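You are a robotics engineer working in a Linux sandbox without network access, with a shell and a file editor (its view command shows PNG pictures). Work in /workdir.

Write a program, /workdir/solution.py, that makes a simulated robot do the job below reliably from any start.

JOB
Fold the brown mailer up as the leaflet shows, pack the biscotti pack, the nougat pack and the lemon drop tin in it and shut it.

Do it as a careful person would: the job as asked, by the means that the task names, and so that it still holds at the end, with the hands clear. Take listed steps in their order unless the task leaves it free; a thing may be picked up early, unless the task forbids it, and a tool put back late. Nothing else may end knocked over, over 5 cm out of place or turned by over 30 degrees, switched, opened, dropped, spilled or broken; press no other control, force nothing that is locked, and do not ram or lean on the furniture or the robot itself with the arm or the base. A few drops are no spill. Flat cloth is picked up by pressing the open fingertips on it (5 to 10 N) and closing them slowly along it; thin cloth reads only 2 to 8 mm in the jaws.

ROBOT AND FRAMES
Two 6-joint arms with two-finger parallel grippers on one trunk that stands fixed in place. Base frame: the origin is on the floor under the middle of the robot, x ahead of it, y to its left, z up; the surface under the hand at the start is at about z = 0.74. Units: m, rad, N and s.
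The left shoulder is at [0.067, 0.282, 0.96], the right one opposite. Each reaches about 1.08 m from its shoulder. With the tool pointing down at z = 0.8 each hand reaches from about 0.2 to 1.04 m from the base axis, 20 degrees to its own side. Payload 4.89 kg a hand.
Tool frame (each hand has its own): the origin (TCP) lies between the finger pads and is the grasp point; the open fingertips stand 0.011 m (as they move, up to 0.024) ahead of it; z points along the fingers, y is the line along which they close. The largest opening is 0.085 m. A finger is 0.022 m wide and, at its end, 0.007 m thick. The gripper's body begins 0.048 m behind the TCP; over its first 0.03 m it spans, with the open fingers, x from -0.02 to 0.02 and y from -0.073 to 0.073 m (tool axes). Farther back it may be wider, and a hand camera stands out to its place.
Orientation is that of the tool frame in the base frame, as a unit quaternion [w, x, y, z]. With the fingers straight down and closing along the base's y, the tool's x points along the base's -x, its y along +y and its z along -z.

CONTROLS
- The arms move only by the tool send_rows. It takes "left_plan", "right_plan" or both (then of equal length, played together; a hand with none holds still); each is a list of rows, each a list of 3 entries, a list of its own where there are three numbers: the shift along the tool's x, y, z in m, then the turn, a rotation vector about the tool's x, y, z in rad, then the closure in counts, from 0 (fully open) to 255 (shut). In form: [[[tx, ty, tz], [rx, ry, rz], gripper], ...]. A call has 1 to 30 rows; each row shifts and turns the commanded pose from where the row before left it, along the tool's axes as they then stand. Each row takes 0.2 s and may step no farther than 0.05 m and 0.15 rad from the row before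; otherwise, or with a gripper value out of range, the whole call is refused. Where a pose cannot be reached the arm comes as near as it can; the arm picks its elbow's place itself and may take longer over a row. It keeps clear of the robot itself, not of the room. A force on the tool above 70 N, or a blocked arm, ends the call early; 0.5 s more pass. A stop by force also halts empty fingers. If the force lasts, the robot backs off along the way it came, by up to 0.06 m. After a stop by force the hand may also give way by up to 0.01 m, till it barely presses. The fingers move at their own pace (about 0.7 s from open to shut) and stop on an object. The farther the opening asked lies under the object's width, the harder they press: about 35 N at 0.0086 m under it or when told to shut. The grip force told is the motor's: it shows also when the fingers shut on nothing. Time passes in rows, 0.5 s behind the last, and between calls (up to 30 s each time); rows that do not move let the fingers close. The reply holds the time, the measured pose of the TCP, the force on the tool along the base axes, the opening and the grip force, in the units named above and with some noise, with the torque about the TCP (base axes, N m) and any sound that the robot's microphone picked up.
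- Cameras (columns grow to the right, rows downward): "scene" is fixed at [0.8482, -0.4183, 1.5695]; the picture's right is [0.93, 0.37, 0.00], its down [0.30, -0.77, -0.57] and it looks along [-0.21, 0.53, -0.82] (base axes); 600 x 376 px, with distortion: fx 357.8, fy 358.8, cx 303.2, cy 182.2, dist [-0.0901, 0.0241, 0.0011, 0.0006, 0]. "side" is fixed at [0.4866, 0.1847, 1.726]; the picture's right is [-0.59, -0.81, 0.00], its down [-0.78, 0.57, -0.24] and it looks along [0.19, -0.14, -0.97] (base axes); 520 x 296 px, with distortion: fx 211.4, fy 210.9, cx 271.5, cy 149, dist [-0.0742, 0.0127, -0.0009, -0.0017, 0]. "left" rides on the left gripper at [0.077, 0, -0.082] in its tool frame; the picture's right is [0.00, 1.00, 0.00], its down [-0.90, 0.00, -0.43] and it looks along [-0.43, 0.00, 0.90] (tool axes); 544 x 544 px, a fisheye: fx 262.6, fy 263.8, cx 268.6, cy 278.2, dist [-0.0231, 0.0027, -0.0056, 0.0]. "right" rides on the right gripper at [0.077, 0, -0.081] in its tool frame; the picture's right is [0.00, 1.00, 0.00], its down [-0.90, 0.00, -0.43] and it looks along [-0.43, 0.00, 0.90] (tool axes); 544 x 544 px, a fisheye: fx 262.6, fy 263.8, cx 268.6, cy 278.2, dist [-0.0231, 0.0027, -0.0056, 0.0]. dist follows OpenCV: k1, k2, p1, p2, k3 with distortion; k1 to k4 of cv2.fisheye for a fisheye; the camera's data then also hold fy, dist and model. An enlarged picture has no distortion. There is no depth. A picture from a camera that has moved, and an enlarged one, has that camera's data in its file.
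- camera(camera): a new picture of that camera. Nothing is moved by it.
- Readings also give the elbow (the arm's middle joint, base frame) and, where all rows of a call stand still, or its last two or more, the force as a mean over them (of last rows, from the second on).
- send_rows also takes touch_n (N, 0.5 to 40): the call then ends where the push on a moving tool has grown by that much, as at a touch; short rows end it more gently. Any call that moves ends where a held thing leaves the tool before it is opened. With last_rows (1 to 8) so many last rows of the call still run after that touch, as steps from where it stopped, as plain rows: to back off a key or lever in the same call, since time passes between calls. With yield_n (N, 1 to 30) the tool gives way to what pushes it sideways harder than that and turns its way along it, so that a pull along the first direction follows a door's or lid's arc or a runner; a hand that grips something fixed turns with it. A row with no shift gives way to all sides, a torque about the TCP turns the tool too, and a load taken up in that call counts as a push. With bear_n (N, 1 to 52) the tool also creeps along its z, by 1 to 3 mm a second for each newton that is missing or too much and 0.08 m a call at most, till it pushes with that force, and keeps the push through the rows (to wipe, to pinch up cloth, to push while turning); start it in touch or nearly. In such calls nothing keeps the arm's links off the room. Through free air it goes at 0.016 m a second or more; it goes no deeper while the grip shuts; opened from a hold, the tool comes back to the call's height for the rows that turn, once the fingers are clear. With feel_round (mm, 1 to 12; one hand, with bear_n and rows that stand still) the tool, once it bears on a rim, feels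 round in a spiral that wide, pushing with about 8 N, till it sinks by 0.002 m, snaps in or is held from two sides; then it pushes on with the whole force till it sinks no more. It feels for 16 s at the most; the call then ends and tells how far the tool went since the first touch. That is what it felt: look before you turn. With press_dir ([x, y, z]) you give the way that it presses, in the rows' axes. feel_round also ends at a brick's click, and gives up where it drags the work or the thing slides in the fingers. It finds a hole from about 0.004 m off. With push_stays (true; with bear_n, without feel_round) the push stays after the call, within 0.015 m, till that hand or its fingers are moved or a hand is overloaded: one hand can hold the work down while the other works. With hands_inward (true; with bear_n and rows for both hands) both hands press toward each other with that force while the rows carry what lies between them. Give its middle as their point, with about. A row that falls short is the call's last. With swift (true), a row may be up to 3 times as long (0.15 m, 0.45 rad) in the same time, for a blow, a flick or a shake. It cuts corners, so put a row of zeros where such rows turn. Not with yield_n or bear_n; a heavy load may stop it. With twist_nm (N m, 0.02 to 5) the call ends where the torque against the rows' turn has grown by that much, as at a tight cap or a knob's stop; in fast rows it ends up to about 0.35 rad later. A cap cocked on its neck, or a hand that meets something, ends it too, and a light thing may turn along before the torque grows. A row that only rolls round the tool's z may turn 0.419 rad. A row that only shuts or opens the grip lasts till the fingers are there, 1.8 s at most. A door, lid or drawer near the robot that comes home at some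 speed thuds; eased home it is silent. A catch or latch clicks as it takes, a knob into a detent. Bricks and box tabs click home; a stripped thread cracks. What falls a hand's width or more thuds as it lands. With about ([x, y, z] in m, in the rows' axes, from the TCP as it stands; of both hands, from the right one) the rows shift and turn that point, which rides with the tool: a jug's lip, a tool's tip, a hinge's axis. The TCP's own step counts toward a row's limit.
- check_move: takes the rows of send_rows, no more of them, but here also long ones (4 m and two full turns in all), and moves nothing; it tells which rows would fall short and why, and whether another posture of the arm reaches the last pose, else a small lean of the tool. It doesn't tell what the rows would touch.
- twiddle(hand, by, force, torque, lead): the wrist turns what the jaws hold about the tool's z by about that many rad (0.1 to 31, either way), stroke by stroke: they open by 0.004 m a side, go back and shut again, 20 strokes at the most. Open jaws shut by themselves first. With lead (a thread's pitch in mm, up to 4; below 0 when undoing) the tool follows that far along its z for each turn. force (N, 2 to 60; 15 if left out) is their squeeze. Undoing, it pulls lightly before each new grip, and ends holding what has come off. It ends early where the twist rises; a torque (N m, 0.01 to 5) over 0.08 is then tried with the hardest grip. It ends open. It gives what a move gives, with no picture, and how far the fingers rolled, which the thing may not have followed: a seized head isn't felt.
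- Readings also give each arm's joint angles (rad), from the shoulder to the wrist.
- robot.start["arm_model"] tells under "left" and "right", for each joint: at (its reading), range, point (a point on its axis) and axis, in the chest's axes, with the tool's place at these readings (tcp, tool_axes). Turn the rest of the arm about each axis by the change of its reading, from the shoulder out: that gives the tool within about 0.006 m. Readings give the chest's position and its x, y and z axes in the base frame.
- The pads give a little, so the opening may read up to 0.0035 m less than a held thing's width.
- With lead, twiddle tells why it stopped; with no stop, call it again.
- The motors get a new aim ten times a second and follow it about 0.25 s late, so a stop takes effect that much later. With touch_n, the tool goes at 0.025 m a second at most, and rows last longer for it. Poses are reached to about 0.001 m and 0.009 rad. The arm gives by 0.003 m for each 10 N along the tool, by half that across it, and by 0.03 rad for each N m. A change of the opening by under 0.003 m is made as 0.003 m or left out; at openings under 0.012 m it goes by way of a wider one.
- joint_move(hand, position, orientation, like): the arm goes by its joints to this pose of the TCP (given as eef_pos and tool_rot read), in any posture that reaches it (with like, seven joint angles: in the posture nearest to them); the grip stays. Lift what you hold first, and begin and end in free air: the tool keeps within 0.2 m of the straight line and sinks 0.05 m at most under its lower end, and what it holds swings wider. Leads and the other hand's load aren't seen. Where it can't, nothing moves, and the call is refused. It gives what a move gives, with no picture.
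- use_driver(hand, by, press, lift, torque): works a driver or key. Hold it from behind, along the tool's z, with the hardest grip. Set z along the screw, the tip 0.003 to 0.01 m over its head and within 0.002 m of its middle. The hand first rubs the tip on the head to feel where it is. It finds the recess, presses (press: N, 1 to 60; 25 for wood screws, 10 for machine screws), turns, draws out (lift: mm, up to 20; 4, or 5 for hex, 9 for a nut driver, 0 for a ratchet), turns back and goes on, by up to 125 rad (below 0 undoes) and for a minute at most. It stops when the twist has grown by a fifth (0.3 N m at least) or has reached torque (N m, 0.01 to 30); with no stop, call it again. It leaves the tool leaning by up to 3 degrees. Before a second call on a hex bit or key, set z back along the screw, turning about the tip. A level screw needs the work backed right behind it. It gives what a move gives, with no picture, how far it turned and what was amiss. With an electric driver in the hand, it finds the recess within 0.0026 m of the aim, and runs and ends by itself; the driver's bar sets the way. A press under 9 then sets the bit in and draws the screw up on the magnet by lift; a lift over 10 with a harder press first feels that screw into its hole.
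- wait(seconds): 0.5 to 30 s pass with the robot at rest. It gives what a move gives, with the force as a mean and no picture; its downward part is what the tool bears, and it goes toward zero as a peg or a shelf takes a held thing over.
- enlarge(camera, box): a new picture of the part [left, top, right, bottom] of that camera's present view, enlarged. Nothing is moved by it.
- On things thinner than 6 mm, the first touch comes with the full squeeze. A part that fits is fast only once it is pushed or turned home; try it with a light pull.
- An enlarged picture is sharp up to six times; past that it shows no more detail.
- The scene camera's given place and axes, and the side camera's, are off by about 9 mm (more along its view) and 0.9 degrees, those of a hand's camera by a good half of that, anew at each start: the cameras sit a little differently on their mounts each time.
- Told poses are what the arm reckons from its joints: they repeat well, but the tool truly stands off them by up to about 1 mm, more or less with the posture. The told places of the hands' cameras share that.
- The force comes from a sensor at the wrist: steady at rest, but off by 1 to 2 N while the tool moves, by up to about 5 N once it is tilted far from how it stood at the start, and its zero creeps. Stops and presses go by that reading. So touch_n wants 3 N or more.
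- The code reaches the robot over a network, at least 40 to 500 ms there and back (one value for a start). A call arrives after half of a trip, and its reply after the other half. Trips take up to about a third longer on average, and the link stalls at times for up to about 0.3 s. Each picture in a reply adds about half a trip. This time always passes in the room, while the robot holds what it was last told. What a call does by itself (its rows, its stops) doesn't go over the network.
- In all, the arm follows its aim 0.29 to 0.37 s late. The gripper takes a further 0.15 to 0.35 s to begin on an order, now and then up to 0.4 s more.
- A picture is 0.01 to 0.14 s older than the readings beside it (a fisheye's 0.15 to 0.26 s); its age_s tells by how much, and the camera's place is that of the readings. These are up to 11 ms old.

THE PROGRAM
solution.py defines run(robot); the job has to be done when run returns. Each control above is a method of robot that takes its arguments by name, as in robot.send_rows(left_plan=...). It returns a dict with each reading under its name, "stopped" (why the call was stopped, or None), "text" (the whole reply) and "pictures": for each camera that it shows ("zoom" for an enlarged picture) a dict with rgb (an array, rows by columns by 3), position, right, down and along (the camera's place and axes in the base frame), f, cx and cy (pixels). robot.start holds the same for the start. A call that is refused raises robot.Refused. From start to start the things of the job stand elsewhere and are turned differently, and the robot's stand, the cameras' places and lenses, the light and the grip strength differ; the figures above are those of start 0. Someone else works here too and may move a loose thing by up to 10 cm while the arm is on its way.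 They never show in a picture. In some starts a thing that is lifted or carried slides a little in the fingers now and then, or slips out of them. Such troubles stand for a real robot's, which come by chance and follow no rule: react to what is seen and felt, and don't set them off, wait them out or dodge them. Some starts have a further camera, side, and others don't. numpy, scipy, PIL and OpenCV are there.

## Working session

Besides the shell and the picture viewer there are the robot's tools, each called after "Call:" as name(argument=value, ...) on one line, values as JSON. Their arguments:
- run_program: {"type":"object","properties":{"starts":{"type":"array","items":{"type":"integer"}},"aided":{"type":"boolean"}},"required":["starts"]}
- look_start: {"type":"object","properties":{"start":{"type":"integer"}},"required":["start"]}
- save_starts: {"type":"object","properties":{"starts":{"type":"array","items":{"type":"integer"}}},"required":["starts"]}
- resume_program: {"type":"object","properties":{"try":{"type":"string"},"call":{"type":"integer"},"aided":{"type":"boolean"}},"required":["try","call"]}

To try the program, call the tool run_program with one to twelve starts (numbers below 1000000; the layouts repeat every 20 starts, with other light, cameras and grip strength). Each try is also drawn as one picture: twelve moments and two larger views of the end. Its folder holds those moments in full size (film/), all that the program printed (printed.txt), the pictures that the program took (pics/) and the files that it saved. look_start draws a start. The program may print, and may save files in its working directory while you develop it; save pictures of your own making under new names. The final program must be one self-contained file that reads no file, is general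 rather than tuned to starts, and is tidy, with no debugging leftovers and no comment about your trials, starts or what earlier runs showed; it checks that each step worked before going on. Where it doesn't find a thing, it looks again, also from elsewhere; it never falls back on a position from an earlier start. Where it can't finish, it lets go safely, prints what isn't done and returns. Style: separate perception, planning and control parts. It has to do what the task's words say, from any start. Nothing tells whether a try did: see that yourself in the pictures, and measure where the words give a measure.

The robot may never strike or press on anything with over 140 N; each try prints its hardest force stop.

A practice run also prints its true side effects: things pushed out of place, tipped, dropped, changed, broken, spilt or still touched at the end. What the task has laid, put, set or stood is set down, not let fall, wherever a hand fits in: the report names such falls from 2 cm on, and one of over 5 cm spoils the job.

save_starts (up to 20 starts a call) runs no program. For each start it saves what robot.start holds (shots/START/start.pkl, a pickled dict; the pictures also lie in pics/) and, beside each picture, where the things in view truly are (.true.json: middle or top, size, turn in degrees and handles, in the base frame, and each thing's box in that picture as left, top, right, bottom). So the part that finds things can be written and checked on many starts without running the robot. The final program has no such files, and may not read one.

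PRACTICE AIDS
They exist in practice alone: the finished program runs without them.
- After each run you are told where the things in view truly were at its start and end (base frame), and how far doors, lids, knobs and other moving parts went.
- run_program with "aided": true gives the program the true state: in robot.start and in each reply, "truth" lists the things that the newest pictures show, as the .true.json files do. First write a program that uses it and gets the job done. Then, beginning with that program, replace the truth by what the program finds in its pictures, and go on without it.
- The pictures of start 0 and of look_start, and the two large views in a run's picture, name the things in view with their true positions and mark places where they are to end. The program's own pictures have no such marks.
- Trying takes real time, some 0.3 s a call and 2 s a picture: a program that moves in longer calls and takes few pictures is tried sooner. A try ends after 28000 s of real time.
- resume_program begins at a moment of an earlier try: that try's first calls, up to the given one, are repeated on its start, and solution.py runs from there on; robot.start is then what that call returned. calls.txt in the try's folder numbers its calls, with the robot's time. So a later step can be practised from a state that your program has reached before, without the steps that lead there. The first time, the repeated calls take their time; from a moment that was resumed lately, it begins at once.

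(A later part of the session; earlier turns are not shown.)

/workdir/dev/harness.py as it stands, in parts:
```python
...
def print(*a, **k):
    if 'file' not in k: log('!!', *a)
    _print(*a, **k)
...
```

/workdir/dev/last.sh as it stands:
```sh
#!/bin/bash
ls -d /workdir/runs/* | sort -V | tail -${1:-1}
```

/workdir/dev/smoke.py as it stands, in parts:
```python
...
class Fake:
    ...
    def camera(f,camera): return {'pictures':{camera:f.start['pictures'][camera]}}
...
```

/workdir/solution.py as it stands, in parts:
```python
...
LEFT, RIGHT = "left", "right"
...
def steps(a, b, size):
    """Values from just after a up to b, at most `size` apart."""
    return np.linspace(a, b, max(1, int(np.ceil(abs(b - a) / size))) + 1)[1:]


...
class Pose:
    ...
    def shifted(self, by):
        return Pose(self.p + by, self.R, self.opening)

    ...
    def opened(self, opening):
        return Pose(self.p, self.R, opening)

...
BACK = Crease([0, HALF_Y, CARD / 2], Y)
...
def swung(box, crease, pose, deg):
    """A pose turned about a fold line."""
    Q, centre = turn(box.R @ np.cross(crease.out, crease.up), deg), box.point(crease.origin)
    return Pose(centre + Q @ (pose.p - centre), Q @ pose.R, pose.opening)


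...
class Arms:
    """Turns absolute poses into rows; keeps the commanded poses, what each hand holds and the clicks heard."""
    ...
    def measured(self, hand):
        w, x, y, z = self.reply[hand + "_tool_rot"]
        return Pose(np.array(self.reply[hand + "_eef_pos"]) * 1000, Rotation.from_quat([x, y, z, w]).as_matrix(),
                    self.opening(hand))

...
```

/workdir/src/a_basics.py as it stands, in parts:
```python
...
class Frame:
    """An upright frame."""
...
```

```bash
cd /workdir && cat dev/dry.py; cat dev/build.py; cat dev/harness.py 2>/dev/null | head -150; ls dev
```

```text
"""dry.py x [x..] : runs the folding steps without a robot and checks the joints' reach along all paths"""
import glob,pickle,sys
for _f in sorted(glob.glob('/workdir/src/*.py')): exec(open(_f).read())
start=pickle.load(open('/workdir/shots/0/start.pkl','rb')); J=[0,1,3,4,5,6]
class Arm:
    def __init__(s,h):
        m=start['arm_model'][h]; s.at,s.rng,s.P,s.A=(np.array(m[k])[J] for k in ('at','range','point','axis')); s.P=s.P*1000+960*Z; s.tcp=np.array(m['tcp'])*1000+960*Z; s.R=np.array(m['tool_axes']).T; s.q=s.at.copy()
    def fk(s,q):
        R,t,ax=np.eye(3),np.zeros(3),[]
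        for p,a,d in zip(s.P,s.A,q-s.at):
            ax.append((R@p+t,R@a)); Q=turn(a,np.degrees(d)); R,t=R@Q,t+R@(p-Q@p)
        return R@s.tcp+t,R@s.R,ax
    def ik(s,pose):
        for _ in range(40):
            p,R,ax=s.fk(s.q); e=np.r_[pose.p-p,200*Rotation.from_matrix(pose.R@R.T).as_rotvec()]
            if np.linalg.norm(e)<.3: break
            Jm=np.array([np.r_[np.cross(a,p-o),200*a] for o,a in ax]).T
            s.q=np.clip(s.q+np.clip(np.linalg.solve(Jm.T@Jm+20*np.eye(6),Jm.T@e),-.2,.2),*s.rng.T)
        s.low=min(o[2] for o,_ in ax[2:])
        return np.linalg.norm(e)
class R0: start=start; Refused=KeyError
class Dry(Arms):
    def __init__(s): s.aim={}; super().__init__(R0); s.arm={h:Arm(h) for h in HANDS}; s.rec=[]
    def send(s,tracks,**o):
        fr=sys._getframe(1)
        while type(fr.f_locals.get('self')).__name__!='DJob': fr=fr.f_back
        for h,ps in tracks.items():
            for p in ps: a=s.arm[h]; e=a.ik(p); s.rec.append((fr.f_code.co_name,h,e,a.q.copy(),a.low))
            s.aim[h]=ps[-1]
        s.clicks=2
    def resync(s,h): pass
    def wait(s,t): pass
    def check_holds(s): pass
    def pinch(s,h,t,*a): s.grip(h,0); s.holds[h]=t
    def clasp(s,h,t,w): s.grip(h,w); s.holds[h]=t
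    def feel(s,h,d): return 740
    def force(s,h): return 10*Z
    def opening(s,h): return max(9,s.aim[h].opening) if h in s.aim else 85
class DJob(Job):
    def look(s,*a,**k):
        if 50<s.angle('back')<70: s.mailer['back']=58
Eyes=lambda r:None
for x in map(float,sys.argv[1:]):
    j=DJob(R0); j.arms=Dry(); j.workplace=Frame([x,0,740],-90); j.mailer=state_of(j.workplace); out=[]
    for k,(what,step,_) in enumerate(j.plan()):
        if k<2 or 'pack' in what: continue
        j.arms.rec=[]
        try: step()
        except Trouble as t: out.append(f'{k}:{t}')
        for key in dict.fromkeys(r[:2] for r in j.arms.rec):
            rs=[r for r in j.arms.rec if r[:2]==key]; q=np.array([r[3] for r in rs]); rng=j.arms.arm[key[1]].rng; m=np.minimum(q-rng[:,0],rng[:,1]-q).min(0); e=max(r[2] for r in rs)
            if e>1 or m.min()<.2 or m[2]<.45 or np.abs(np.sin(q[:,4])).min()<.2: out.append(f'{k}:{key[0]}/{key[1][0]} j{m.argmin()+1} {m.min():.2f}'+(f' SHORT{e:.0f}' if e>1 else '')+(' sing' if np.abs(np.sin(q[:,4])).min()<.2 else ''))
    print(x,'; '.join(out))
"""build.py final | [first=K run=NNN] [last=K] [tries=N] [noside=1] [keep=0] [hook=file]"""
import sys,glob
src=''.join(open(f).read() for f in sorted(glob.glob('/workdir/src/*.py')))
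if sys.argv[1:]!=['final']:
    a=dict(x.split('=') for x in sys.argv[1:]); state=None; first=int(a.get('first',0))
    if first:
        run=glob.glob(f"/workdir/runs/{a['run']}*")[0]; n,state=open(f'{run}/ck_{first}.txt').read().split(); print('resume',run.split('/')[-1],'call',n)
    src+=open('/workdir/dev/harness.py').read()+f"FIRST, LAST, TRIES, NO_SIDE, KEEP, HOOKS = {first}, {a.get('last',99)}, {a.get('tries',1)}, {a.get('noside',0)}, {a.get('keep',1)}, {{}}\nSTATE = {state!r}\n"
    if 'hook' in a: src+=open(a['hook']).read()
open('/workdir/solution.py','w').write(src); compile(src,'solution.py','exec'); print(src.count('\n'),'lines')


# ---- DEV HARNESS ----
import sys, pickle, base64, zlib, time, traceback
np.set_printoptions(precision=1, suppress=True, linewidth=220)
_log = open('log.txt', 'w')
def log(*a): print(*a, file=_log, flush=True)
def V(v, d=0): return '[' + ' '.join(f'{x:.{d}f}' for x in v) + ']'
NAMES = {'front wall': 'front', 'back wall': 'back', 'lid': 'lid', 'tuck flap': 'tuck'}
for _h in HANDS:
    NAMES.update({f'{_h} outer wall': f'{_h} outer', f'{_h} wall top': f'{_h} top', f'{_h} inner wall': f'{_h} inner', f'{_h} front ear': f'{_h} front ear',
                  f'{_h} back ear': f'{_h} back ear', f'{_h} lid wing': f'{_h} wing'})
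def short(n): return ''.join({'left': 'L', 'right': 'R', 'front': 'f', 'back': 'b', 'ear': 'E', 'outer': 'out', 'inner': 'in', 'wing': 'W'}.get(w, w) for w in n.split())
SHAPES = {s.name: s for s in GOODS}
class Spy:
    def __init__(s, robot, n):
        s.r, s.n, s.Refused, s.T, s.said, s.job, s.pics, s.where = robot, n, robot.Refused, {}, {}, None, 0, {}
        s.start = dict(robot.start); s.note(robot.start); s.time = robot.start.get('time', 0)
        if not all(c in (s.start.get('pictures') or {}) for c in ('scene', 'left', 'right')):
            s.start['pictures'] = {c: s.camera(camera=c)['pictures'][c] for c in CAMERAS}
        if NO_SIDE: s.start['pictures'] = {c: p for c, p in s.start['pictures'].items() if c != 'side'}
    def note(s, r):
        for t in r.get('truth') or []: s.T[t['name'].replace('brown mailer ', '')] = t
    def truth(s, name='brown mailer'):
        if name not in s.T: return None
        t = s.T[name]; st = dict(x=t['centre'][0] * 1000, y=t['centre'][1] * 1000, z=t['foot_top_z'][0] * 1000, yaw=t['yaw'], tilt=t['tilt'])
        if name == 'brown mailer': st.update({NAMES.get(n, n): t['now'] for n, t in s.T.items() if 'now' in t})
        return st
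    def __getattr__(s, name):
        def f(**k):
            r = getattr(s.r, name)(**k); s.n += 1; s.note(r); s.time = r.get('time', s.time); s.pics += len(r.get('pictures') or {})
            if name in ('send_rows', 'wait'): s.line(name, k, r)
            return r
        return f
    def line(s, name, k, r):
        fr, chain = sys._getframe(2), []
        while fr:
            if type(fr.f_locals.get('self')).__name__ in ('Job', 'Arms') and fr.f_code.co_name not in ('send', 'move', 'go', 'shift', 'attempt', '<lambda>'): chain.append(fr.f_code.co_name)
            fr = fr.f_back
        job = s.job; B = frame_of(job.mailer) if job and job.mailer else Frame([0, 0, 740], 0)
        out = f"{s.n:3d} {'<'.join(chain[:2])}"
        for h in HANDS:
            F = B.R.T @ np.array(r[h + '_contact_force'])
            if h + '_plan' in k:
                w, x, y, z = r[h + '_tool_rot']; p = Pose(np.array(r[h + '_eef_pos']) * 1000, Rotation.from_quat([x, y, z, w]).as_matrix(), r[h + '_opening'] * 1000)
                out += f" {h[0].upper()}{V(B.local(p.tip()), 1 if 'feel' in chain else 0)}w{p.opening:.0f}"
                if 'clasp' in chain: out += f" g{r[h + '_finger_force']:.0f}"
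            if 'shut_lid' in chain: out += f" {h[0].upper()}F{V(F, 2)}"
            elif np.linalg.norm(F) > 3.5: out += f" {h[0].upper()}F{V(F)}"
        t = s.truth()
        if t:
            box = f"box{V(B.local([t['x'], t['y'], 0])[:2])}{wrap(t['yaw'] - B.yaw):.0f}" + (f" tilt{t['tilt']}" if t['tilt'] else '')
            if box.replace('-0', '0') != s.said.get('box'): out += ' ' + box.replace('-0', '0'); s.said['box'] = box.replace('-0', '0')
            for n in NAMES.values():
                if n in t and abs(t[n] - s.said.get(n, 0)) > 2: out += f' {short(n)}={t[n]:.0f}'; s.said[n] = t[n]
        for n in SHAPES:
            g = s.truth(n)
            if g and (n not in s.where or np.linalg.norm(s.where[n] - [g['x'], g['y'], g['z']]) > 2):
                s.where[n] = np.array([g['x'], g['y'], g['z']]); out += f" {n[:3]}{V(B.local(s.where[n]))}{wrap(g['yaw'] - B.yaw, 180):.0f}" + (f" tilt{g['tilt']}" if g['tilt'] else '')
        if r.get('stopped') and 'as much as' not in r['stopped']: out += ' STOP ' + r['stopped'].split('):')[-1][:70]
        for line in r.get('text', '').split('\n'):
            if any(w in line for w in ('heard', 'short by')) and line != r.get('stopped'): out += ' NOTE ' + line[:150]
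        log(out)
LOOKS = []
_follow, _find, _calibrate = follow, find, Eyes.calibrate
def errs(st, t, names=(), per=360):
    if not t or st is None: return str(st and V([st['x'], st['y'], st['yaw']], 1))
    return 'err' + V([*(turn(Z, t['yaw']).T @ [st['x'] - t['x'], st['y'] - t['y'], 0])[:2], wrap(st['yaw'] - t['yaw'], per)], 1) + ''.join(f" {short(n)}={st.get(n, 0):.0f}/{t.get(n, np.nan):.0f}" for n in names)
def keep(kind, shape, state, views, extra):
    LOOKS.append(dict(kind=kind, call=S.n, shape=shape.name, state=state and dict(state), truth=S.truth(shape.name if shape is not MAILER else 'brown mailer'), extra=extra,
                      views=[(cv2.imencode('.png', v.lens['rgb'])[1], {'tone': v.tone, **{k: x for k, x in v.lens.items() if k != 'rgb'}}, v.mount.copy()) for v in views]))
    pickle.dump(LOOKS.pop(), open(f'look_{S.n:04d}_{kind}_{shape.name[:3]}.pkl', 'wb'))
def follow(shape, state, views, angles):
    if KEEP: keep('follow', shape, state, views, angles)
    t0 = time.process_time(); st = _follow(shape, state, views, angles); t1 = time.process_time(); own, bare = sum(v.shares(shape, st) for v in views)
    log(f"{S.n:3d}   LOOK {shape.name[:3]}", errs(st, S.truth(shape.name if shape is not MAILER else 'brown mailer'), angles, shape.period), *([] if S.T else [f'{short(n)}={st[n]:.0f}' for n in angles]), f'bare{bare / max(own, 1):.2f} {t1 - t0:.1f}s')
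    return st
def find(shape, views, z, region):
    if KEEP: keep('find', shape, None, views, (z, np.packbits(region)))
    t0 = time.process_time(); st = _find(shape, views, z, region)
    log(f"{S.n:3d}   FIND {shape.name[:3]}", errs(st, S.truth(shape.name if shape is not MAILER else 'brown mailer'), (), shape.period), f'{time.process_time() - t0:.1f}s'); return st
_confirm = confirm
def confirm(shape, state, views, **k):
    if KEEP: keep('confirm', shape, state, views, k)
    st = _confirm(shape, state, views, **k); log(f"{S.n:3d}   CONF {shape.name[:3]}", errs(st, S.truth(shape.name), (), shape.period)); return st
def calibrate(self, blank, views, cameras, *a):
    if KEEP: keep('calib' + cameras[0], MAILER, blank, views, cameras)
    st = _calibrate(self, blank, views, cameras, *a); log(f'{S.n:3d}   CALIB', errs(st, S.truth()), *[c + V(self.mounts[c], 1) for c in cameras]); return st
Eyes.calibrate = calibrate
def dump(job):
    d = {k: v for k, v in vars(job).items() if k not in ('faults', 'arms', 'eyes', 'table', 'goods', 'packed', 'workplace')}
    d.update(goods={s.name: st for s, st in job.goods.items()}, packed=[s.name for s in job.packed], workplace=job.workplace and state_of(job.workplace),
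             table=job.table and [np.packbits(m).tobytes() for m in (job.table.bare, job.table.top, job.table.fixed)], mounts={c: m.tolist() for c, m in job.eyes.mounts.items()},
             aim={h: (p.p.tolist(), p.R.tolist(), p.opening) for h, p in job.arms.aim.items()}, holds=job.arms.holds, n=S.n, tones={c: v.tone for c, v in job.eyes.first.items()})
    return base64.b64encode(zlib.compress(pickle.dumps(d))).decode()
def restore(job, d):
    for c, t in d.pop('tones', {}).items():
        if c in job.eyes.first: job.eyes.first[c].tone = t
    for c, m in d.pop('mounts').items():
        if c in job.eyes.mounts: job.eyes.mounts[c][:] = m
    job.arms.aim = {h: Pose(*p) for h, p in d.pop('aim').items()}; job.arms.holds = d.pop('holds'); d.pop('n')
    job.goods = {SHAPES[n]: st for n, st in d.pop('goods').items()}; job.packed = [SHAPES[n] for n in d.pop('packed')]; job.workplace = frame_of(d.pop('workplace'))
    t = job.table = Table.__new__(Table); t.bare, t.top, t.fixed = (np.unpackbits(np.frombuffer(m, np.uint8)).reshape(GRID_SIZE) > 0 for m in d.pop('table'))
    t.to_fixed, t.to_edge = distance_to(t.fixed), distance_to(~t.top); vars(job).update(d)
_print = print
def print(*a, **k):
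    if 'file' not in k: log('!!', *a)
    _print(*a, **k)
def run(robot):
    global S, CAMERAS
    d = STATE and pickle.loads(zlib.decompress(base64.b64decode(STATE))); CAMERAS = list(d['mounts']) if d else []
    S = Spy(robot, d['n'] if d else 0); job = S.job = Job(S)
    if d: restore(job, d)
    try:
        for k, (what, step, folds) in enumerate(job.plan()):
            if not FIRST <= k <= LAST: continue
            open(f'ck_{k}.txt', 'w').write(f'{S.n} ' + dump(job)); log(f'== {k} {what} (call {S.n}, {S.time:.0f} s)')
            if k in HOOKS: HOOKS[k](job)
            if not job.attempt(what, step, folds, TRIES): log('== FAILED', k); return
        open(f'ck_{LAST + 1}.txt', 'w').write(f'{S.n} ' + dump(job)); log(f'== END (call {S.n}, {S.time:.0f} s)')
    except Exception:
        log('== CRASH', traceback.format_exc()[-1500:])
base.py
build.py
cam.py
core.py
dbg.py
dry.py
ed.py
evalalt.py
evalf.py
fold.py
geom.py
harness.py
last.sh
lg.sh
lg2.sh
mk.sh
mont.py
offline.py
smoke.py
sum.py
```

```bash
cd /workdir && ls runs/067_start1003/pics | grep png | awk -F_ '$1>=120 && $1<=196' | tr '\n' ' '; cat dev/mont.py; sed -n 110,131p runs/067_start1003/calls.txt; python3 - <<'E'
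import cv2,glob,numpy as np
fs=sorted(glob.glob('/workdir/runs/067_start1003/pics/*_zoom.png'))
fs=[f for f in fs if 120<=int(f.split('/')[-1][:3])<=196]
ims=[]
for f in fs:
    im=cv2.imread(f); im=cv2.resize(im,(320,320)); cv2.putText(im,f.split('/')[-1][:3],(4,18),0,.6,(0,255,255),2); ims.append(im)
while len(ims)%6: ims.append(np.zeros_like(ims[0]))
cv2.imwrite('/workdir/tmp/a.png',np.vstack([np.hstack(ims[i:i+6]) for i in range(0,len(ims),6)]))
E
```

```text
122_left.png 123_right.png 124_zoom.png 125_zoom.png 142_left.png 143_right.png 144_zoom.png 145_zoom.png 157_left.png 158_right.png 159_zoom.png 160_zoom.png 165_left.png 166_right.png 167_zoom.png 168_zoom.png 172_left.png 173_right.png 174_zoom.png 175_zoom.png 179_left.png 180_right.png 181_zoom.png 182_zoom.png 185_left.png 186_right.png 187_zoom.png 188_zoom.png 192_left.png 193_right.png 194_zoom.png 195_zoom.png import sys,glob,cv2,numpy as np,subprocess
# mont.py [run|-] pattern cols width [slice]
run=sys.argv[1]
if run=='-': run=subprocess.check_output('/workdir/dev/last.sh').decode().strip()
else: run=glob.glob(f'/workdir/runs/{run}*')[0]
fs=sorted(glob.glob(f'{run}/{sys.argv[2]}'),key=lambda f:(int(''.join(c for c in f.split('/')[-1].split('_')[0] if c.isdigit()) or 0),f))
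if len(sys.argv)>5: fs=eval('fs['+sys.argv[5]+']')
cols=int(sys.argv[3]); w=int(sys.argv[4]); ims=[]
for f in fs:
    im=cv2.imread(f); im=cv2.resize(im,(w,int(im.shape[0]*w/im.shape[1])),interpolation=cv2.INTER_AREA if w<im.shape[1] else cv2.INTER_CUBIC)
    cv2.putText(im,f.split('/')[-1][:-4],(3,14),0,0.45,(0,255,255)); ims.append(im)
rows=[]
for i in range(0,len(ims),cols):
    r=ims[i:i+cols]; h=max(a.shape[0] for a in r)
    r=[np.pad(a,((0,h-a.shape[0]),(0,0),(0,0))) for a in r]+[np.zeros((h,w,3),np.uint8)]*(cols-len(r)); rows.append(np.hstack(r))
cv2.imwrite('/workdir/tmp/a.png',np.vstack(rows)); print(len(fs),'pictures')
110 148.9 s send_rows
111 152.6 s send_rows
112 153.4 s send_rows
113 154.7 s send_rows
114 155.8 s send_rows
115 159.1 s send_rows
116 160.5 s send_rows
117 161.6 s send_rows
118 163.2 s send_rows
119 163.3 s camera
120 163.4 s camera
121 163.5 s enlarge
122 163.7 s enlarge
123 169.8 s send_rows
124 171.1 s send_rows
125 172.9 s send_rows
126 174.4 s send_rows
127 177.5 s send_rows
128 180.1 s send_rows
129 182.1 s send_rows
130 182.9 s send_rows
131 187.6 s send_rows
```

View /workdir/tmp/a.png

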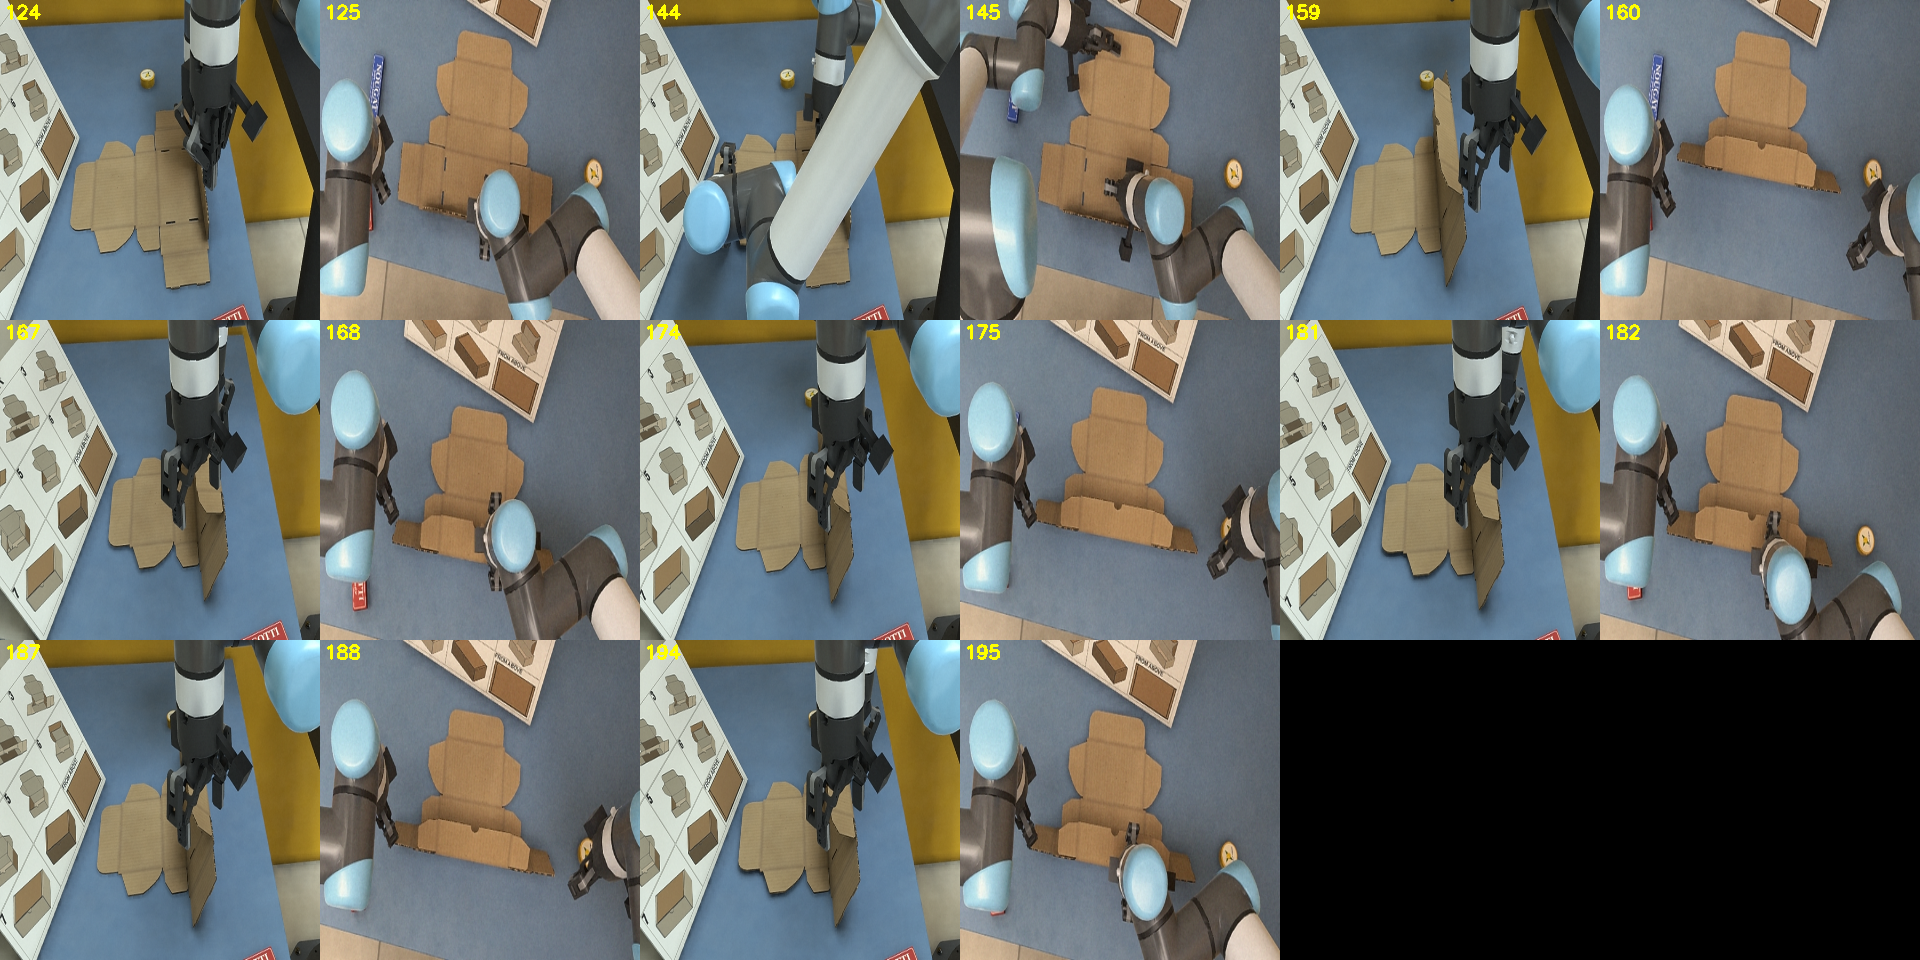

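```bash
cd /workdir && python3 - <<'E'
s=open('dev/dry.py').read()
s=s.replace("for x in map(float,sys.argv[1:]):\n","for x,y in [(list(map(float,a.split(',')))+[0])[:2] for a in sys.argv[1:]]:\n").replace("Frame([x,0,740],-90)","Frame([x,y,740],-90)").replace("print(x,'; '","print(x,y,'; '")
open('dev/dry.py','w').write(s)
E
for x in 490 510 540 570; do for y in -80 0 80; do echo $x,$y; done; done | xargs -P 8 -n 1 python3 dev/dry.py | sort -n; nproc; cat dev/offline.py | head -60
```

```text
490.0 -80.0 2:raise_front/r j3 0.33; 2:fold_front/r j3 0.43; 3:fold_back/l j4 0.39; 4:push_flap/r j3 0.16; 5:push_flap/l j3 0.30; 6:reach_under_side/r j3 0.40; 6:raise_side/r j3 0.40; 6:roll_side/r j3 0.35; 6:press_wall/r j3 0.35; 7:reach_under_side/r j3 0.33; 7:lower/r j3 0.33; 7:lock_side/r j3 0.09; 8:approach/r j3 0.39
490.0 0.0 3:fold_back/l j4 0.25; 4:push_flap/r j3 0.20; 5:push_flap/l j3 0.20; 6:reach_under_side/r j3 0.40; 6:raise_side/r j3 0.40; 7:reach_under_side/l j3 0.40; 7:raise_side/l j3 0.40; 7:lock_side/r j3 0.27; 8:open_lid/l j3 0.38
490.0 80.0 3:fold_back/l j3 0.11; 4:approach/l j3 0.41; 4:take_front/l j3 0.40; 4:push_flap/r j3 0.30; 5:push_flap/l j3 0.16; 6:lock_side/l j3 0.37; 7:reach_under_side/l j3 0.38; 7:raise_side/l j3 0.40; 7:roll_side/l j3 0.35; 7:press_wall/l j3 0.35; 8:open_lid/l j3 0.21; 14:fold_tuck/l j4 0.27; 15:tuck_in/l j3 0.37
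510.0 -80.0 2:raise_front/r j3 0.36; 4:push_flap/r j3 0.21; 5:push_flap/l j3 0.35; 6:roll_side/r j3 0.39; 6:press_wall/r j3 0.39; 7:reach_under_side/r j3 0.37; 7:lower/r j3 0.37; 7:lock_side/r j3 0.12; 8:approach/r j3 0.45
510.0 0.0 3:fold_back/l j3 0.31; 4:push_flap/r j3 0.26; 5:push_flap/l j3 0.26; 7:lock_side/r j3 0.30; 8:open_lid/l j3 0.42
510.0 80.0 3:fold_back/l j3 0.16; 4:push_flap/r j3 0.35; 5:push_flap/l j3 0.21; 6:lock_side/l j3 0.43; 7:reach_under_side/l j3 0.43; 7:roll_side/l j3 0.39; 7:press_wall/l j3 0.39; 8:open_lid/l j3 0.24; 14:fold_tuck/l j4 0.32; 15:tuck_in/l j3 0.42
540.0 -80.0 2:raise_front/r j3 0.41; 4:push_flap/r j3 0.29; 5:push_flap/l j3 0.42; 7:reach_under_side/r j3 0.44; 7:lower/r j3 0.44; 7:lock_side/r j3 0.17
540.0 0.0 3:fold_back/l j3 0.38; 4:push_flap/r j3 0.33; 5:push_flap/l j3 0.33; 7:lock_side/r j3 0.35
540.0 80.0 3:fold_back/l j3 0.24; 4:push_flap/r j3 0.42; 5:push_flap/l j3 0.29; 8:open_lid/l j3 0.30
570.0 -80.0 4:push_flap/r j3 0.37; 7:lock_side/r j3 0.23
570.0 0.0 3:fold_back/l j3 0.44; 4:push_flap/r j3 0.41; 5:push_flap/l j3 0.41; 7:lock_side/r j3 0.40
570.0 80.0 3:fold_back/l j3 0.31; 5:push_flap/l j3 0.37; 8:open_lid/r j3 0.33; 8:open_lid/l j3 0.36
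2
"""offline helpers (dev only)"""
import json,glob,pickle,time,sys
for _f in sorted(glob.glob('/workdir/src/[a-d]_*.py')): exec(open(_f).read())
np.set_printoptions(precision=1,suppress=True,linewidth=200)
def pic(path):
    d=json.load(open(path+'.json')); d['rgb']=cv2.imread(path+'.png')[:,:,::-1].copy(); return d
def truth0(s):
    T={}
    for f in glob.glob(f'/workdir/shots/{s}/pics/*.true.json'):
        for t in json.load(open(f))['things']: T[t['name'].replace('brown mailer','mailer')]=t
    return T
def err(st,t,per=360): return np.array([st['x']-t['centre'][0]*1000,st['y']-t['centre'][1]*1000,wrap(st['yaw']-t['yaw'],per)])
def draw(v,items,reach=4,zoom=1):
    im=cv2.resize(v.lens['rgb'][:,:,::-1],None,fx=zoom,fy=zoom,interpolation=cv2.INTER_CUBIC); P=lambda p:tuple(np.round(((p+.5)*zoom-.5)*8).astype(int).tolist())
    for sh,st in items:
        m=cv2.resize(v.cover(sh,st),None,fx=zoom,fy=zoom,interpolation=cv2.INTER_NEAREST); cv2.drawContours(im,cv2.findContours(m,cv2.RETR_LIST,cv2.CHAIN_APPROX_NONE)[0],-1,(0,255,0),1)
        for p in v.edges(sh,st,reach)[2]: cv2.circle(im,P(p),8,(0,0,255),-1,shift=3)
    return im
SH={s.name:s for s in (MAILER,)+GOODS}
def load(f):
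    d=pickle.load(open(f,'rb')); d['views']=[View({**lens,'rgb':cv2.imdecode(png,1)},m,lens.get('tone')) for png,lens,m in d['views']]; d['shape']=SH[d['shape']]; return d
def crop(v,im,p,r,size=300,zoom=1):
    c=(v.project(np.array(p,float))+.5)*zoom-.5; h=r*v.scale(np.array(p,float))*zoom; k=size/2/h
    return cv2.warpAffine(im,np.array([[k,0,size/2-k*c[0]],[0,k,size/2-k*c[1]]]),(size,size))
def grid(ims,cols):
    ims=ims+[ims[0]*0]*(-len(ims)%cols); cv2.imwrite('/workdir/tmp/a.png',np.vstack([np.hstack(ims[i:i+cols]) for i in range(0,len(ims),cols)]))
```

```bash
cd /workdir && cat src/*.py > solution.py && cat >> solution.py <<'E'

def run(robot):
    arms = Arms(robot)
    r = robot.camera(camera="scene")
    t = [t for t in r["truth"] if t["name"] == "brown mailer"][0]
    box = Frame([t["centre"][0] * 1000, t["centre"][1] * 1000, 740], t["yaw"])
    print(box.origin, box.yaw, robot.start["left_joint angles"])
    a = arms.measured(LEFT).opened(0)
    def check(poses):
        rows = [[(p.R.T @ (q.p - p.p) / 1000).tolist(), Rotation.from_matrix(p.R.T @ q.R).as_rotvec().tolist(), 255] for p, q in zip([a] + poses, poses)]
        r = robot.check_move(left_plan=rows)
        return r
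    r = check([swung(box, BACK, a, d) for d in steps(0, 54, 3)])
    print({k: v for k, v in r.items() if k not in ("pictures", "truth")})
    for dx, dy in ((0, -20), (0, -40), (0, -80), (20, 0), (40, 0), (-20, -80), (-40, -80)):
        print(dx, dy, check([swung(box, BACK, a, d).shifted([dx, dy, 0]) for d in steps(0, 54, 3)])["text"][:200])
E
python3 -c "compile(open('/workdir/solution.py').read(),'s','exec')"; grep -h "LOOK mai" -m1 runs/06[2356]*/log.txt | head -2; cat dev/smoke.py
```

```text
 60   LOOK mai err[-0.5 0.2 -0.2] bare0.00 0.2s
 39   LOOK mai err[-0.8 0.9 -0.3] bare0.00 0.2s
"""smoke.py [start] [p] : runs solution.py against a kinematic fake with stubbed vision; p = chance of a fault a call"""
import sys,pickle,os,random,json,glob
src=open('/workdir/solution.py').read(); os.makedirs('/tmp/smoke',exist_ok=True); os.chdir('/tmp/smoke'); exec(src)
s=int((sys.argv[1:] or [12])[0]); P=float((sys.argv[2:] or [0])[0]); KEEP=0; random.seed(s)
T={t['name'].replace('brown ',''):t for f in glob.glob(f'/workdir/shots/{s}/pics/*.true.json') for t in json.load(open(f))['things']}
class Fake:
    class Refused(Exception): pass
    start=pickle.load(open(f'/workdir/shots/{s}/start.pkl','rb')); r={**start,'stopped':None,'text':'heard: click, click','pictures':{}}; n=0
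    def send_rows(f,left_plan=None,right_plan=None,**o):
        f.r=r=dict(f.r); f.n+=1
        for h,plan in (('left',left_plan),('right',right_plan)):
            if plan is None: continue
            assert 1<=len(plan)<=30; w,x,y,z=r[h+'_tool_rot']; R=Rotation.from_quat([x,y,z,w]); p=np.array(r[h+'_eef_pos'])
            for t,v,g in plan: assert np.linalg.norm(t)<=.05 and np.linalg.norm(v)<=.15; p=p+R.apply(t); R=R*Rotation.from_rotvec(v)
            x,y,z,w=R.as_quat(); r[h+'_tool_rot']=[w,x,y,z]; r[h+'_eef_pos']=p.tolist(); r[h+'_opening']=max(.005,.085*(1-g/255)); r[h+'_finger_force']=10 if g>120 else 0
        r['stopped']='force passed its limit' if random.random()<P else None
        return r
    def wait(f,seconds): return f.r
    def camera(f,camera): return {'pictures':{camera:f.start['pictures'][camera]}}
    def enlarge(f,camera,box): return {'pictures':{'zoom':f.start['pictures'][camera]}}
_V,_c=View,{}
View=lambda p,m,t=None:_c.get(id(p)) or _c.setdefault(id(p),_V(p,m))
follow=lambda sh,st,v,a:dict(st)
find=lambda sh,v,z,r:dict(x=T[sh.name]['centre'][0]*1000,y=T[sh.name]['centre'][1]*1000,z=z,yaw=T[sh.name]['yaw'])
confirm=lambda sh,st,v,**k:dict(st)
shares=lambda *a:np.array([1000.,0])
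Eyes.calibrate=lambda e,b,v,c:b
Arms.feel=lambda a,h,d:740.
_init=Job.__init__
def init(j,r): _init(j,r); j.faults=(Trouble,)
Job.__init__=init
f=Fake(); run(f); L=open('log.txt').read() if 'HARNESS' in src else ''; sys.stdout.write(f'{f.n} calls '+L[L.rfind('\n== '):][-900:])
```

Call:
resume_program(try="067_start1003", call=127, aided=true)

```text
start 1003: the program ran to its end; ended at 178 s after 9 calls; force stops 0; side effects: treat box lid is still touched; treat box flap is still touched; picture: runs/068_start1003/film.png
truly, at the start (base frame, m): brown mailer middle [0.543, 0.061, 0.741], turned -61.0 degrees; biscotti pack middle [0.453, 0.393, 0.751], turned -165.0 degrees; brown mailer inside top [0.546, 0.063, 0.743], turned -61.0 degrees; nougat pack middle [0.59, 0.364, 0.749], turned -154.0 degrees; lemon drop tin middle [0.591, -0.251, 0.75], turned 14.0 degrees; brown mailer right front ear middle [0.528, -0.083, 0.741], turned to -0.0 degrees (shut 90.0, open 0.0); brown mailer right wall top middle [0.62, -0.079, 0.741], turned to 0.0 degrees (shut 90.0, open 0.0); brown mailer right outer wall middle [0.604, -0.051, 0.741], turned to -0.0 degrees (shut 90.0, open 0.0); brown mailer right inner wall middle [0.635, -0.107, 0.741], turned to 0.0 degrees (shut 90.0, open 0.0); brown mailer front wall middle [0.47, 0.021, 0.741], turned to 0.0 degrees (shut 90.0, open 0.0); brown mailer right back ear middle [0.671, -0.004, 0.741], turned to 0.0 degrees (shut 90.0, open 0.0); brown mailer back wall middle [0.616, 0.101, 0.741], turned to -0.0 degrees (shut 90.0, open 0.0); brown mailer right lid wing middle [0.74, 0.045, 0.741], turned to 0.0 degrees (shut 90.0, open 0.0); brown mailer left inner wall middle [0.451, 0.229,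 0.741], turned to 0.0 degrees (shut 90.0, open 0.0); brown mailer left wall top middle [0.466, 0.201, 0.741], turned to 0.0 degrees (shut 90.0, open 0.0); brown mailer left back ear middle [0.557, 0.204, 0.741], turned to 0.0 degrees (shut 90.0, open 0.0)
truly, at the end (base frame, m): brown mailer middle [0.508, 0.079, 0.742], turned -89.0 degrees; biscotti pack middle [0.453, 0.393, 0.751], turned -165.0 degrees; brown mailer inside top [0.512, 0.079, 0.743], turned -89.0 degrees; nougat pack middle [0.637, 0.396, 0.749], turned -180.0 degrees; lemon drop tin middle [0.591, -0.251, 0.75], turned 14.0 degrees; brown mailer left lid wing middle [0.566, 0.188, 0.852], turned to 0.1 degrees (shut 90.0, open 0.0); brown mailer tuck flap middle [0.569, 0.08, 0.929], turned to -0.4 degrees (shut 90.0, open 0.0); brown mailer lid middle [0.569, 0.08, 0.852], turned to 6.1 degrees (shut 90.0, open 0.0); brown mailer left back ear middle [0.562, 0.199, 0.769], turned to 0.8 degrees (shut 90.0, open 0.0); brown mailer back wall middle [0.565, 0.08, 0.77], turned to 83.5 degrees (shut 90.0, open 0.0); brown mailer left outer wall middle [0.505, 0.206, 0.742], turned to 0.0 degrees (shut 90.0, open 0.0); brown mailer left front ear middle [0.447, 0.196, 0.769], turned to -1.0 degrees (shut 90.0, open 0.0); brown mailer right lid wing middle [0.571, -0.028, 0.852], turned to 0.0 degrees (shut 90.0, open 0.0); brown mailer front wall middle [0.45, 0.077, 0.77], turned to 82.6 degrees (shut 90.0, open 0.0); brown mailer left wall top middle [0.504, 0.239, 0.742], turned to 0.0 degrees (shut 90.0, open 0.0); brown mailer left inner wall middle [0.503, 0.27, 0.742], turned to 0.0 degrees (shut 90.0, open 0.0)
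truly, parts that move: brown mailer right front ear turns from 90 (shut) to 0 (open) degrees: -0 at the start, -7.1 to -0 on the way, -1 at the end; brown mailer right wall top turns from 90 (shut) to 0 (open) degrees: 0 at the start, 0 to 0 on the way, -0 at the end; brown mailer right outer wall turns from 90 (shut) to 0 (open) degrees: -0 at the start, -0 to 0.1 on the way, 0.1 at the end; brown mailer right inner wall turns from 90 (shut) to 0 (open) degrees: 0 at the start, 0 to 0 on the way, -0 at the end; brown mailer front wall turns from 90 (shut) to 0 (open) degrees: 0 at the start, 0 to 139.8 on the way, 82.6 at the end; brown mailer right back ear turns from 90 (shut) to 0 (open) degrees: 0 at the start, 0 to 0.2 on the way, 0.1 at the end; brown mailer back wall turns from 90 (shut) to 0 (open) degrees: -0 at the start, -0 to 89.2 on the way, 83.5 at the end; brown mailer right lid wing turns from 90 (shut) to 0 (open) degrees: 0 at the start, 0 to 0 on the way, 0 at the end
[508.  79. 740.] -89.0 [-0.073, 0.314, 0.0, 2.086, 2.34, 0.784, -1.644]
{'stopped': None, 'text': "left hand would fall short: row 18 (row 18: the arm would meet the robot's body; short by 0.008 m and 0.052 rad; no clear posture reaches the last pose from here; it does with the tool turned by [0.14, 0.192, -0.105] rad about the base axes)", 'left hand would fall short': "row 18 (row 18: the arm would meet the robot's body; short by 0.008 m and 0.052 rad; no clear posture reaches the last pose from here; it does with the tool turned by [0.14, 0.192, -0.105] rad about the base axes)"}
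0 -20 every row is in reach
0 -40 every row is in reach
0 -80 every row is in reach
20 0 every row is in reach
40 0 every row is in reach
-20 -80 every row is in reach
-40 -80 every row is in reach
```

```bash
cd /workdir && cp bak/solution_067.py solution.py; grep -rh "short by" runs/0[0-6][0-9]_*/{log,printed}.txt 2>/dev/null | cut -c1-420 | sort | uniq | tail -12; python3 - <<'E'
import glob,pickle,zlib,base64
out={}
for f in sorted(glob.glob('/workdir/runs/0[56]*/ck_1.txt')):
    try: d=pickle.loads(zlib.decompress(base64.b64decode(open(f).read().split()[1])))
    except Exception as e: continue
    s=int(f.split('start')[1].split('/')[0]); w=d['workplace']
    if int(f.split('/')[3][:3])>=59: out.setdefault(s%20,[]).append((s,int(w['x']),int(w['y'])))
for k in sorted(out): print(k,out[k])
E
```

```text
  NOTE 20 right hand out of reach, approached as far as the arm can: row 2 (row 2: joint 3 at its end (1 is at the shoulder); short by 0.006 m and 0.07 rad)
  NOTE 21 right hand out of reach, approached as far as the arm can: row 3 (row 3: joint 3 at its end (1 is at the shoulder); short by 0.007 m and 0.017 rad)
  NOTE 68 left hand out of reach, approached as far as the arm can: row 2 (row 2: the arm would meet the robot's body; short by 0.025 m and 0.0 rad)
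 56 arrive<travel L[2 26 167]w0 LF[32 6 -2] R[-9 -55 162]w0 RF[-32 -5 1] box[3 28]11 NOTE left hand out of reach, approached as far as the arm can: row 8 (row 8: the arm would meet the other arm; short by 0.021 m and 0.035 rad) NOTE right hand out of reach, approached as far as the arm can: row 8 (row 8: the arm would meet the other arm; short by 0.013 m and 0.0 rad)
 57 arrive<travel L[3 26 167]w0 LF[38 7 -3] R[-5 -55 162]w0 RF[-39 -8 1] NOTE left hand out of reach, approached as far as the arm can: row 1 (row 1: the arm would meet the other arm; short by 0.036 m and 0.07 rad) NOTE right hand out of reach, approached as far as the arm can: row 1 (row 1: the arm would meet the other arm; short by 0.008 m and 0.07 rad)
134 arrive<push_flap R[183 134 111]w0 box[-1 0]0 b=60 NOTE right hand out of reach, approached as far as the arm can: row 8 (row 8: joint 3 at its end (1 is at the shoulder); short by 0.011 m and 0.052 rad)
138 withdraw<back_off R[186 134 113]w20 NOTE right hand out of reach, approached as far as the arm can: row 1 (row 1: joint 3 at its end (1 is at the shoulder); short by 0.031 m and 0.0 rad)
188 take_front<fold_ears R[52 -89 12]w40 NOTE right hand out of reach, approached as far as the arm can: row 10 (row 10: joint 4 at its end (1 is at the shoulder); short by 0.005 m and 0.052 rad)
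189 let_go R[52 -95 14]w40 NOTE right hand out of reach, approached as far as the arm can: row 1 (row 1: joint 4 at its end (1 is at the shoulder); short by 0.008 m and 0.0 rad)
254 arrive<travel L[-124 71 275]w64 R[102 20 274]w64 box[-114 -93]-45 tilt57 NOTE right hand out of reach, approached as far as the arm can: row 8 (row 8: joint 3 at its end (1 is at the shoulder); short by 0.022 m and 0.07 rad)
260 arrive<travel L[-147 92 273]w64 R[144 1 273]w64 box[-78 -98]-48 tilt57 NOTE right hand out of reach, approached as far as the arm can: row 8 (row 8: joint 3 at its end (1 is at the shoulder); short by 0.008 m and 0.0 rad)
{'stopped': None, 'text': "left hand would fall short: row 18 (row 18: the arm would meet the robot's body; short by 0.008 m and 0.052 rad; no clear posture reaches the last pose from here; it does with the tool turned by [0.14, 0.192, -0.105] rad about the base axes)", 'left hand would fall short': "row 18 (row 18: the arm would meet the robot's body; short by 0.008 m and 0.052 rad; no clear posture reaches the last
0 [(200, 565, 0)]
1 [(201, 560, 0), (221, 565, 0)]
2 [(202, 555, 0), (222, 555, 0)]
3 [(203, 510, 80), (223, 510, 80)]
4 [(204, 555, 0), (224, 555, 0)]
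5 [(205, 565, 0)]
6 [(206, 515, 0), (226, 515, 0)]
7 [(227, 485, 0)]
8 [(208, 610, 0), (228, 610, 0)]
9 [(209, 510, 0), (229, 510, 0)]
10 [(210, 500, 0), (230, 500, 0), (230, 500, 0)]
11 [(211, 660, 0), (231, 665, 0)]
12 [(12, 655, 0), (232, 655, 0)]
13 [(213, 615, 0), (233, 615, 0), (233, 615, 0)]
14 [(214, 565, 0), (234, 560, 0)]
15 [(15, 500, 0), (235, 510, 0)]
16 [(216, 660, 0), (236, 665, 0)]
17 [(217, 565, 0)]
18 [(238, 560, 0)]
19 [(219, 615, 0)]
```

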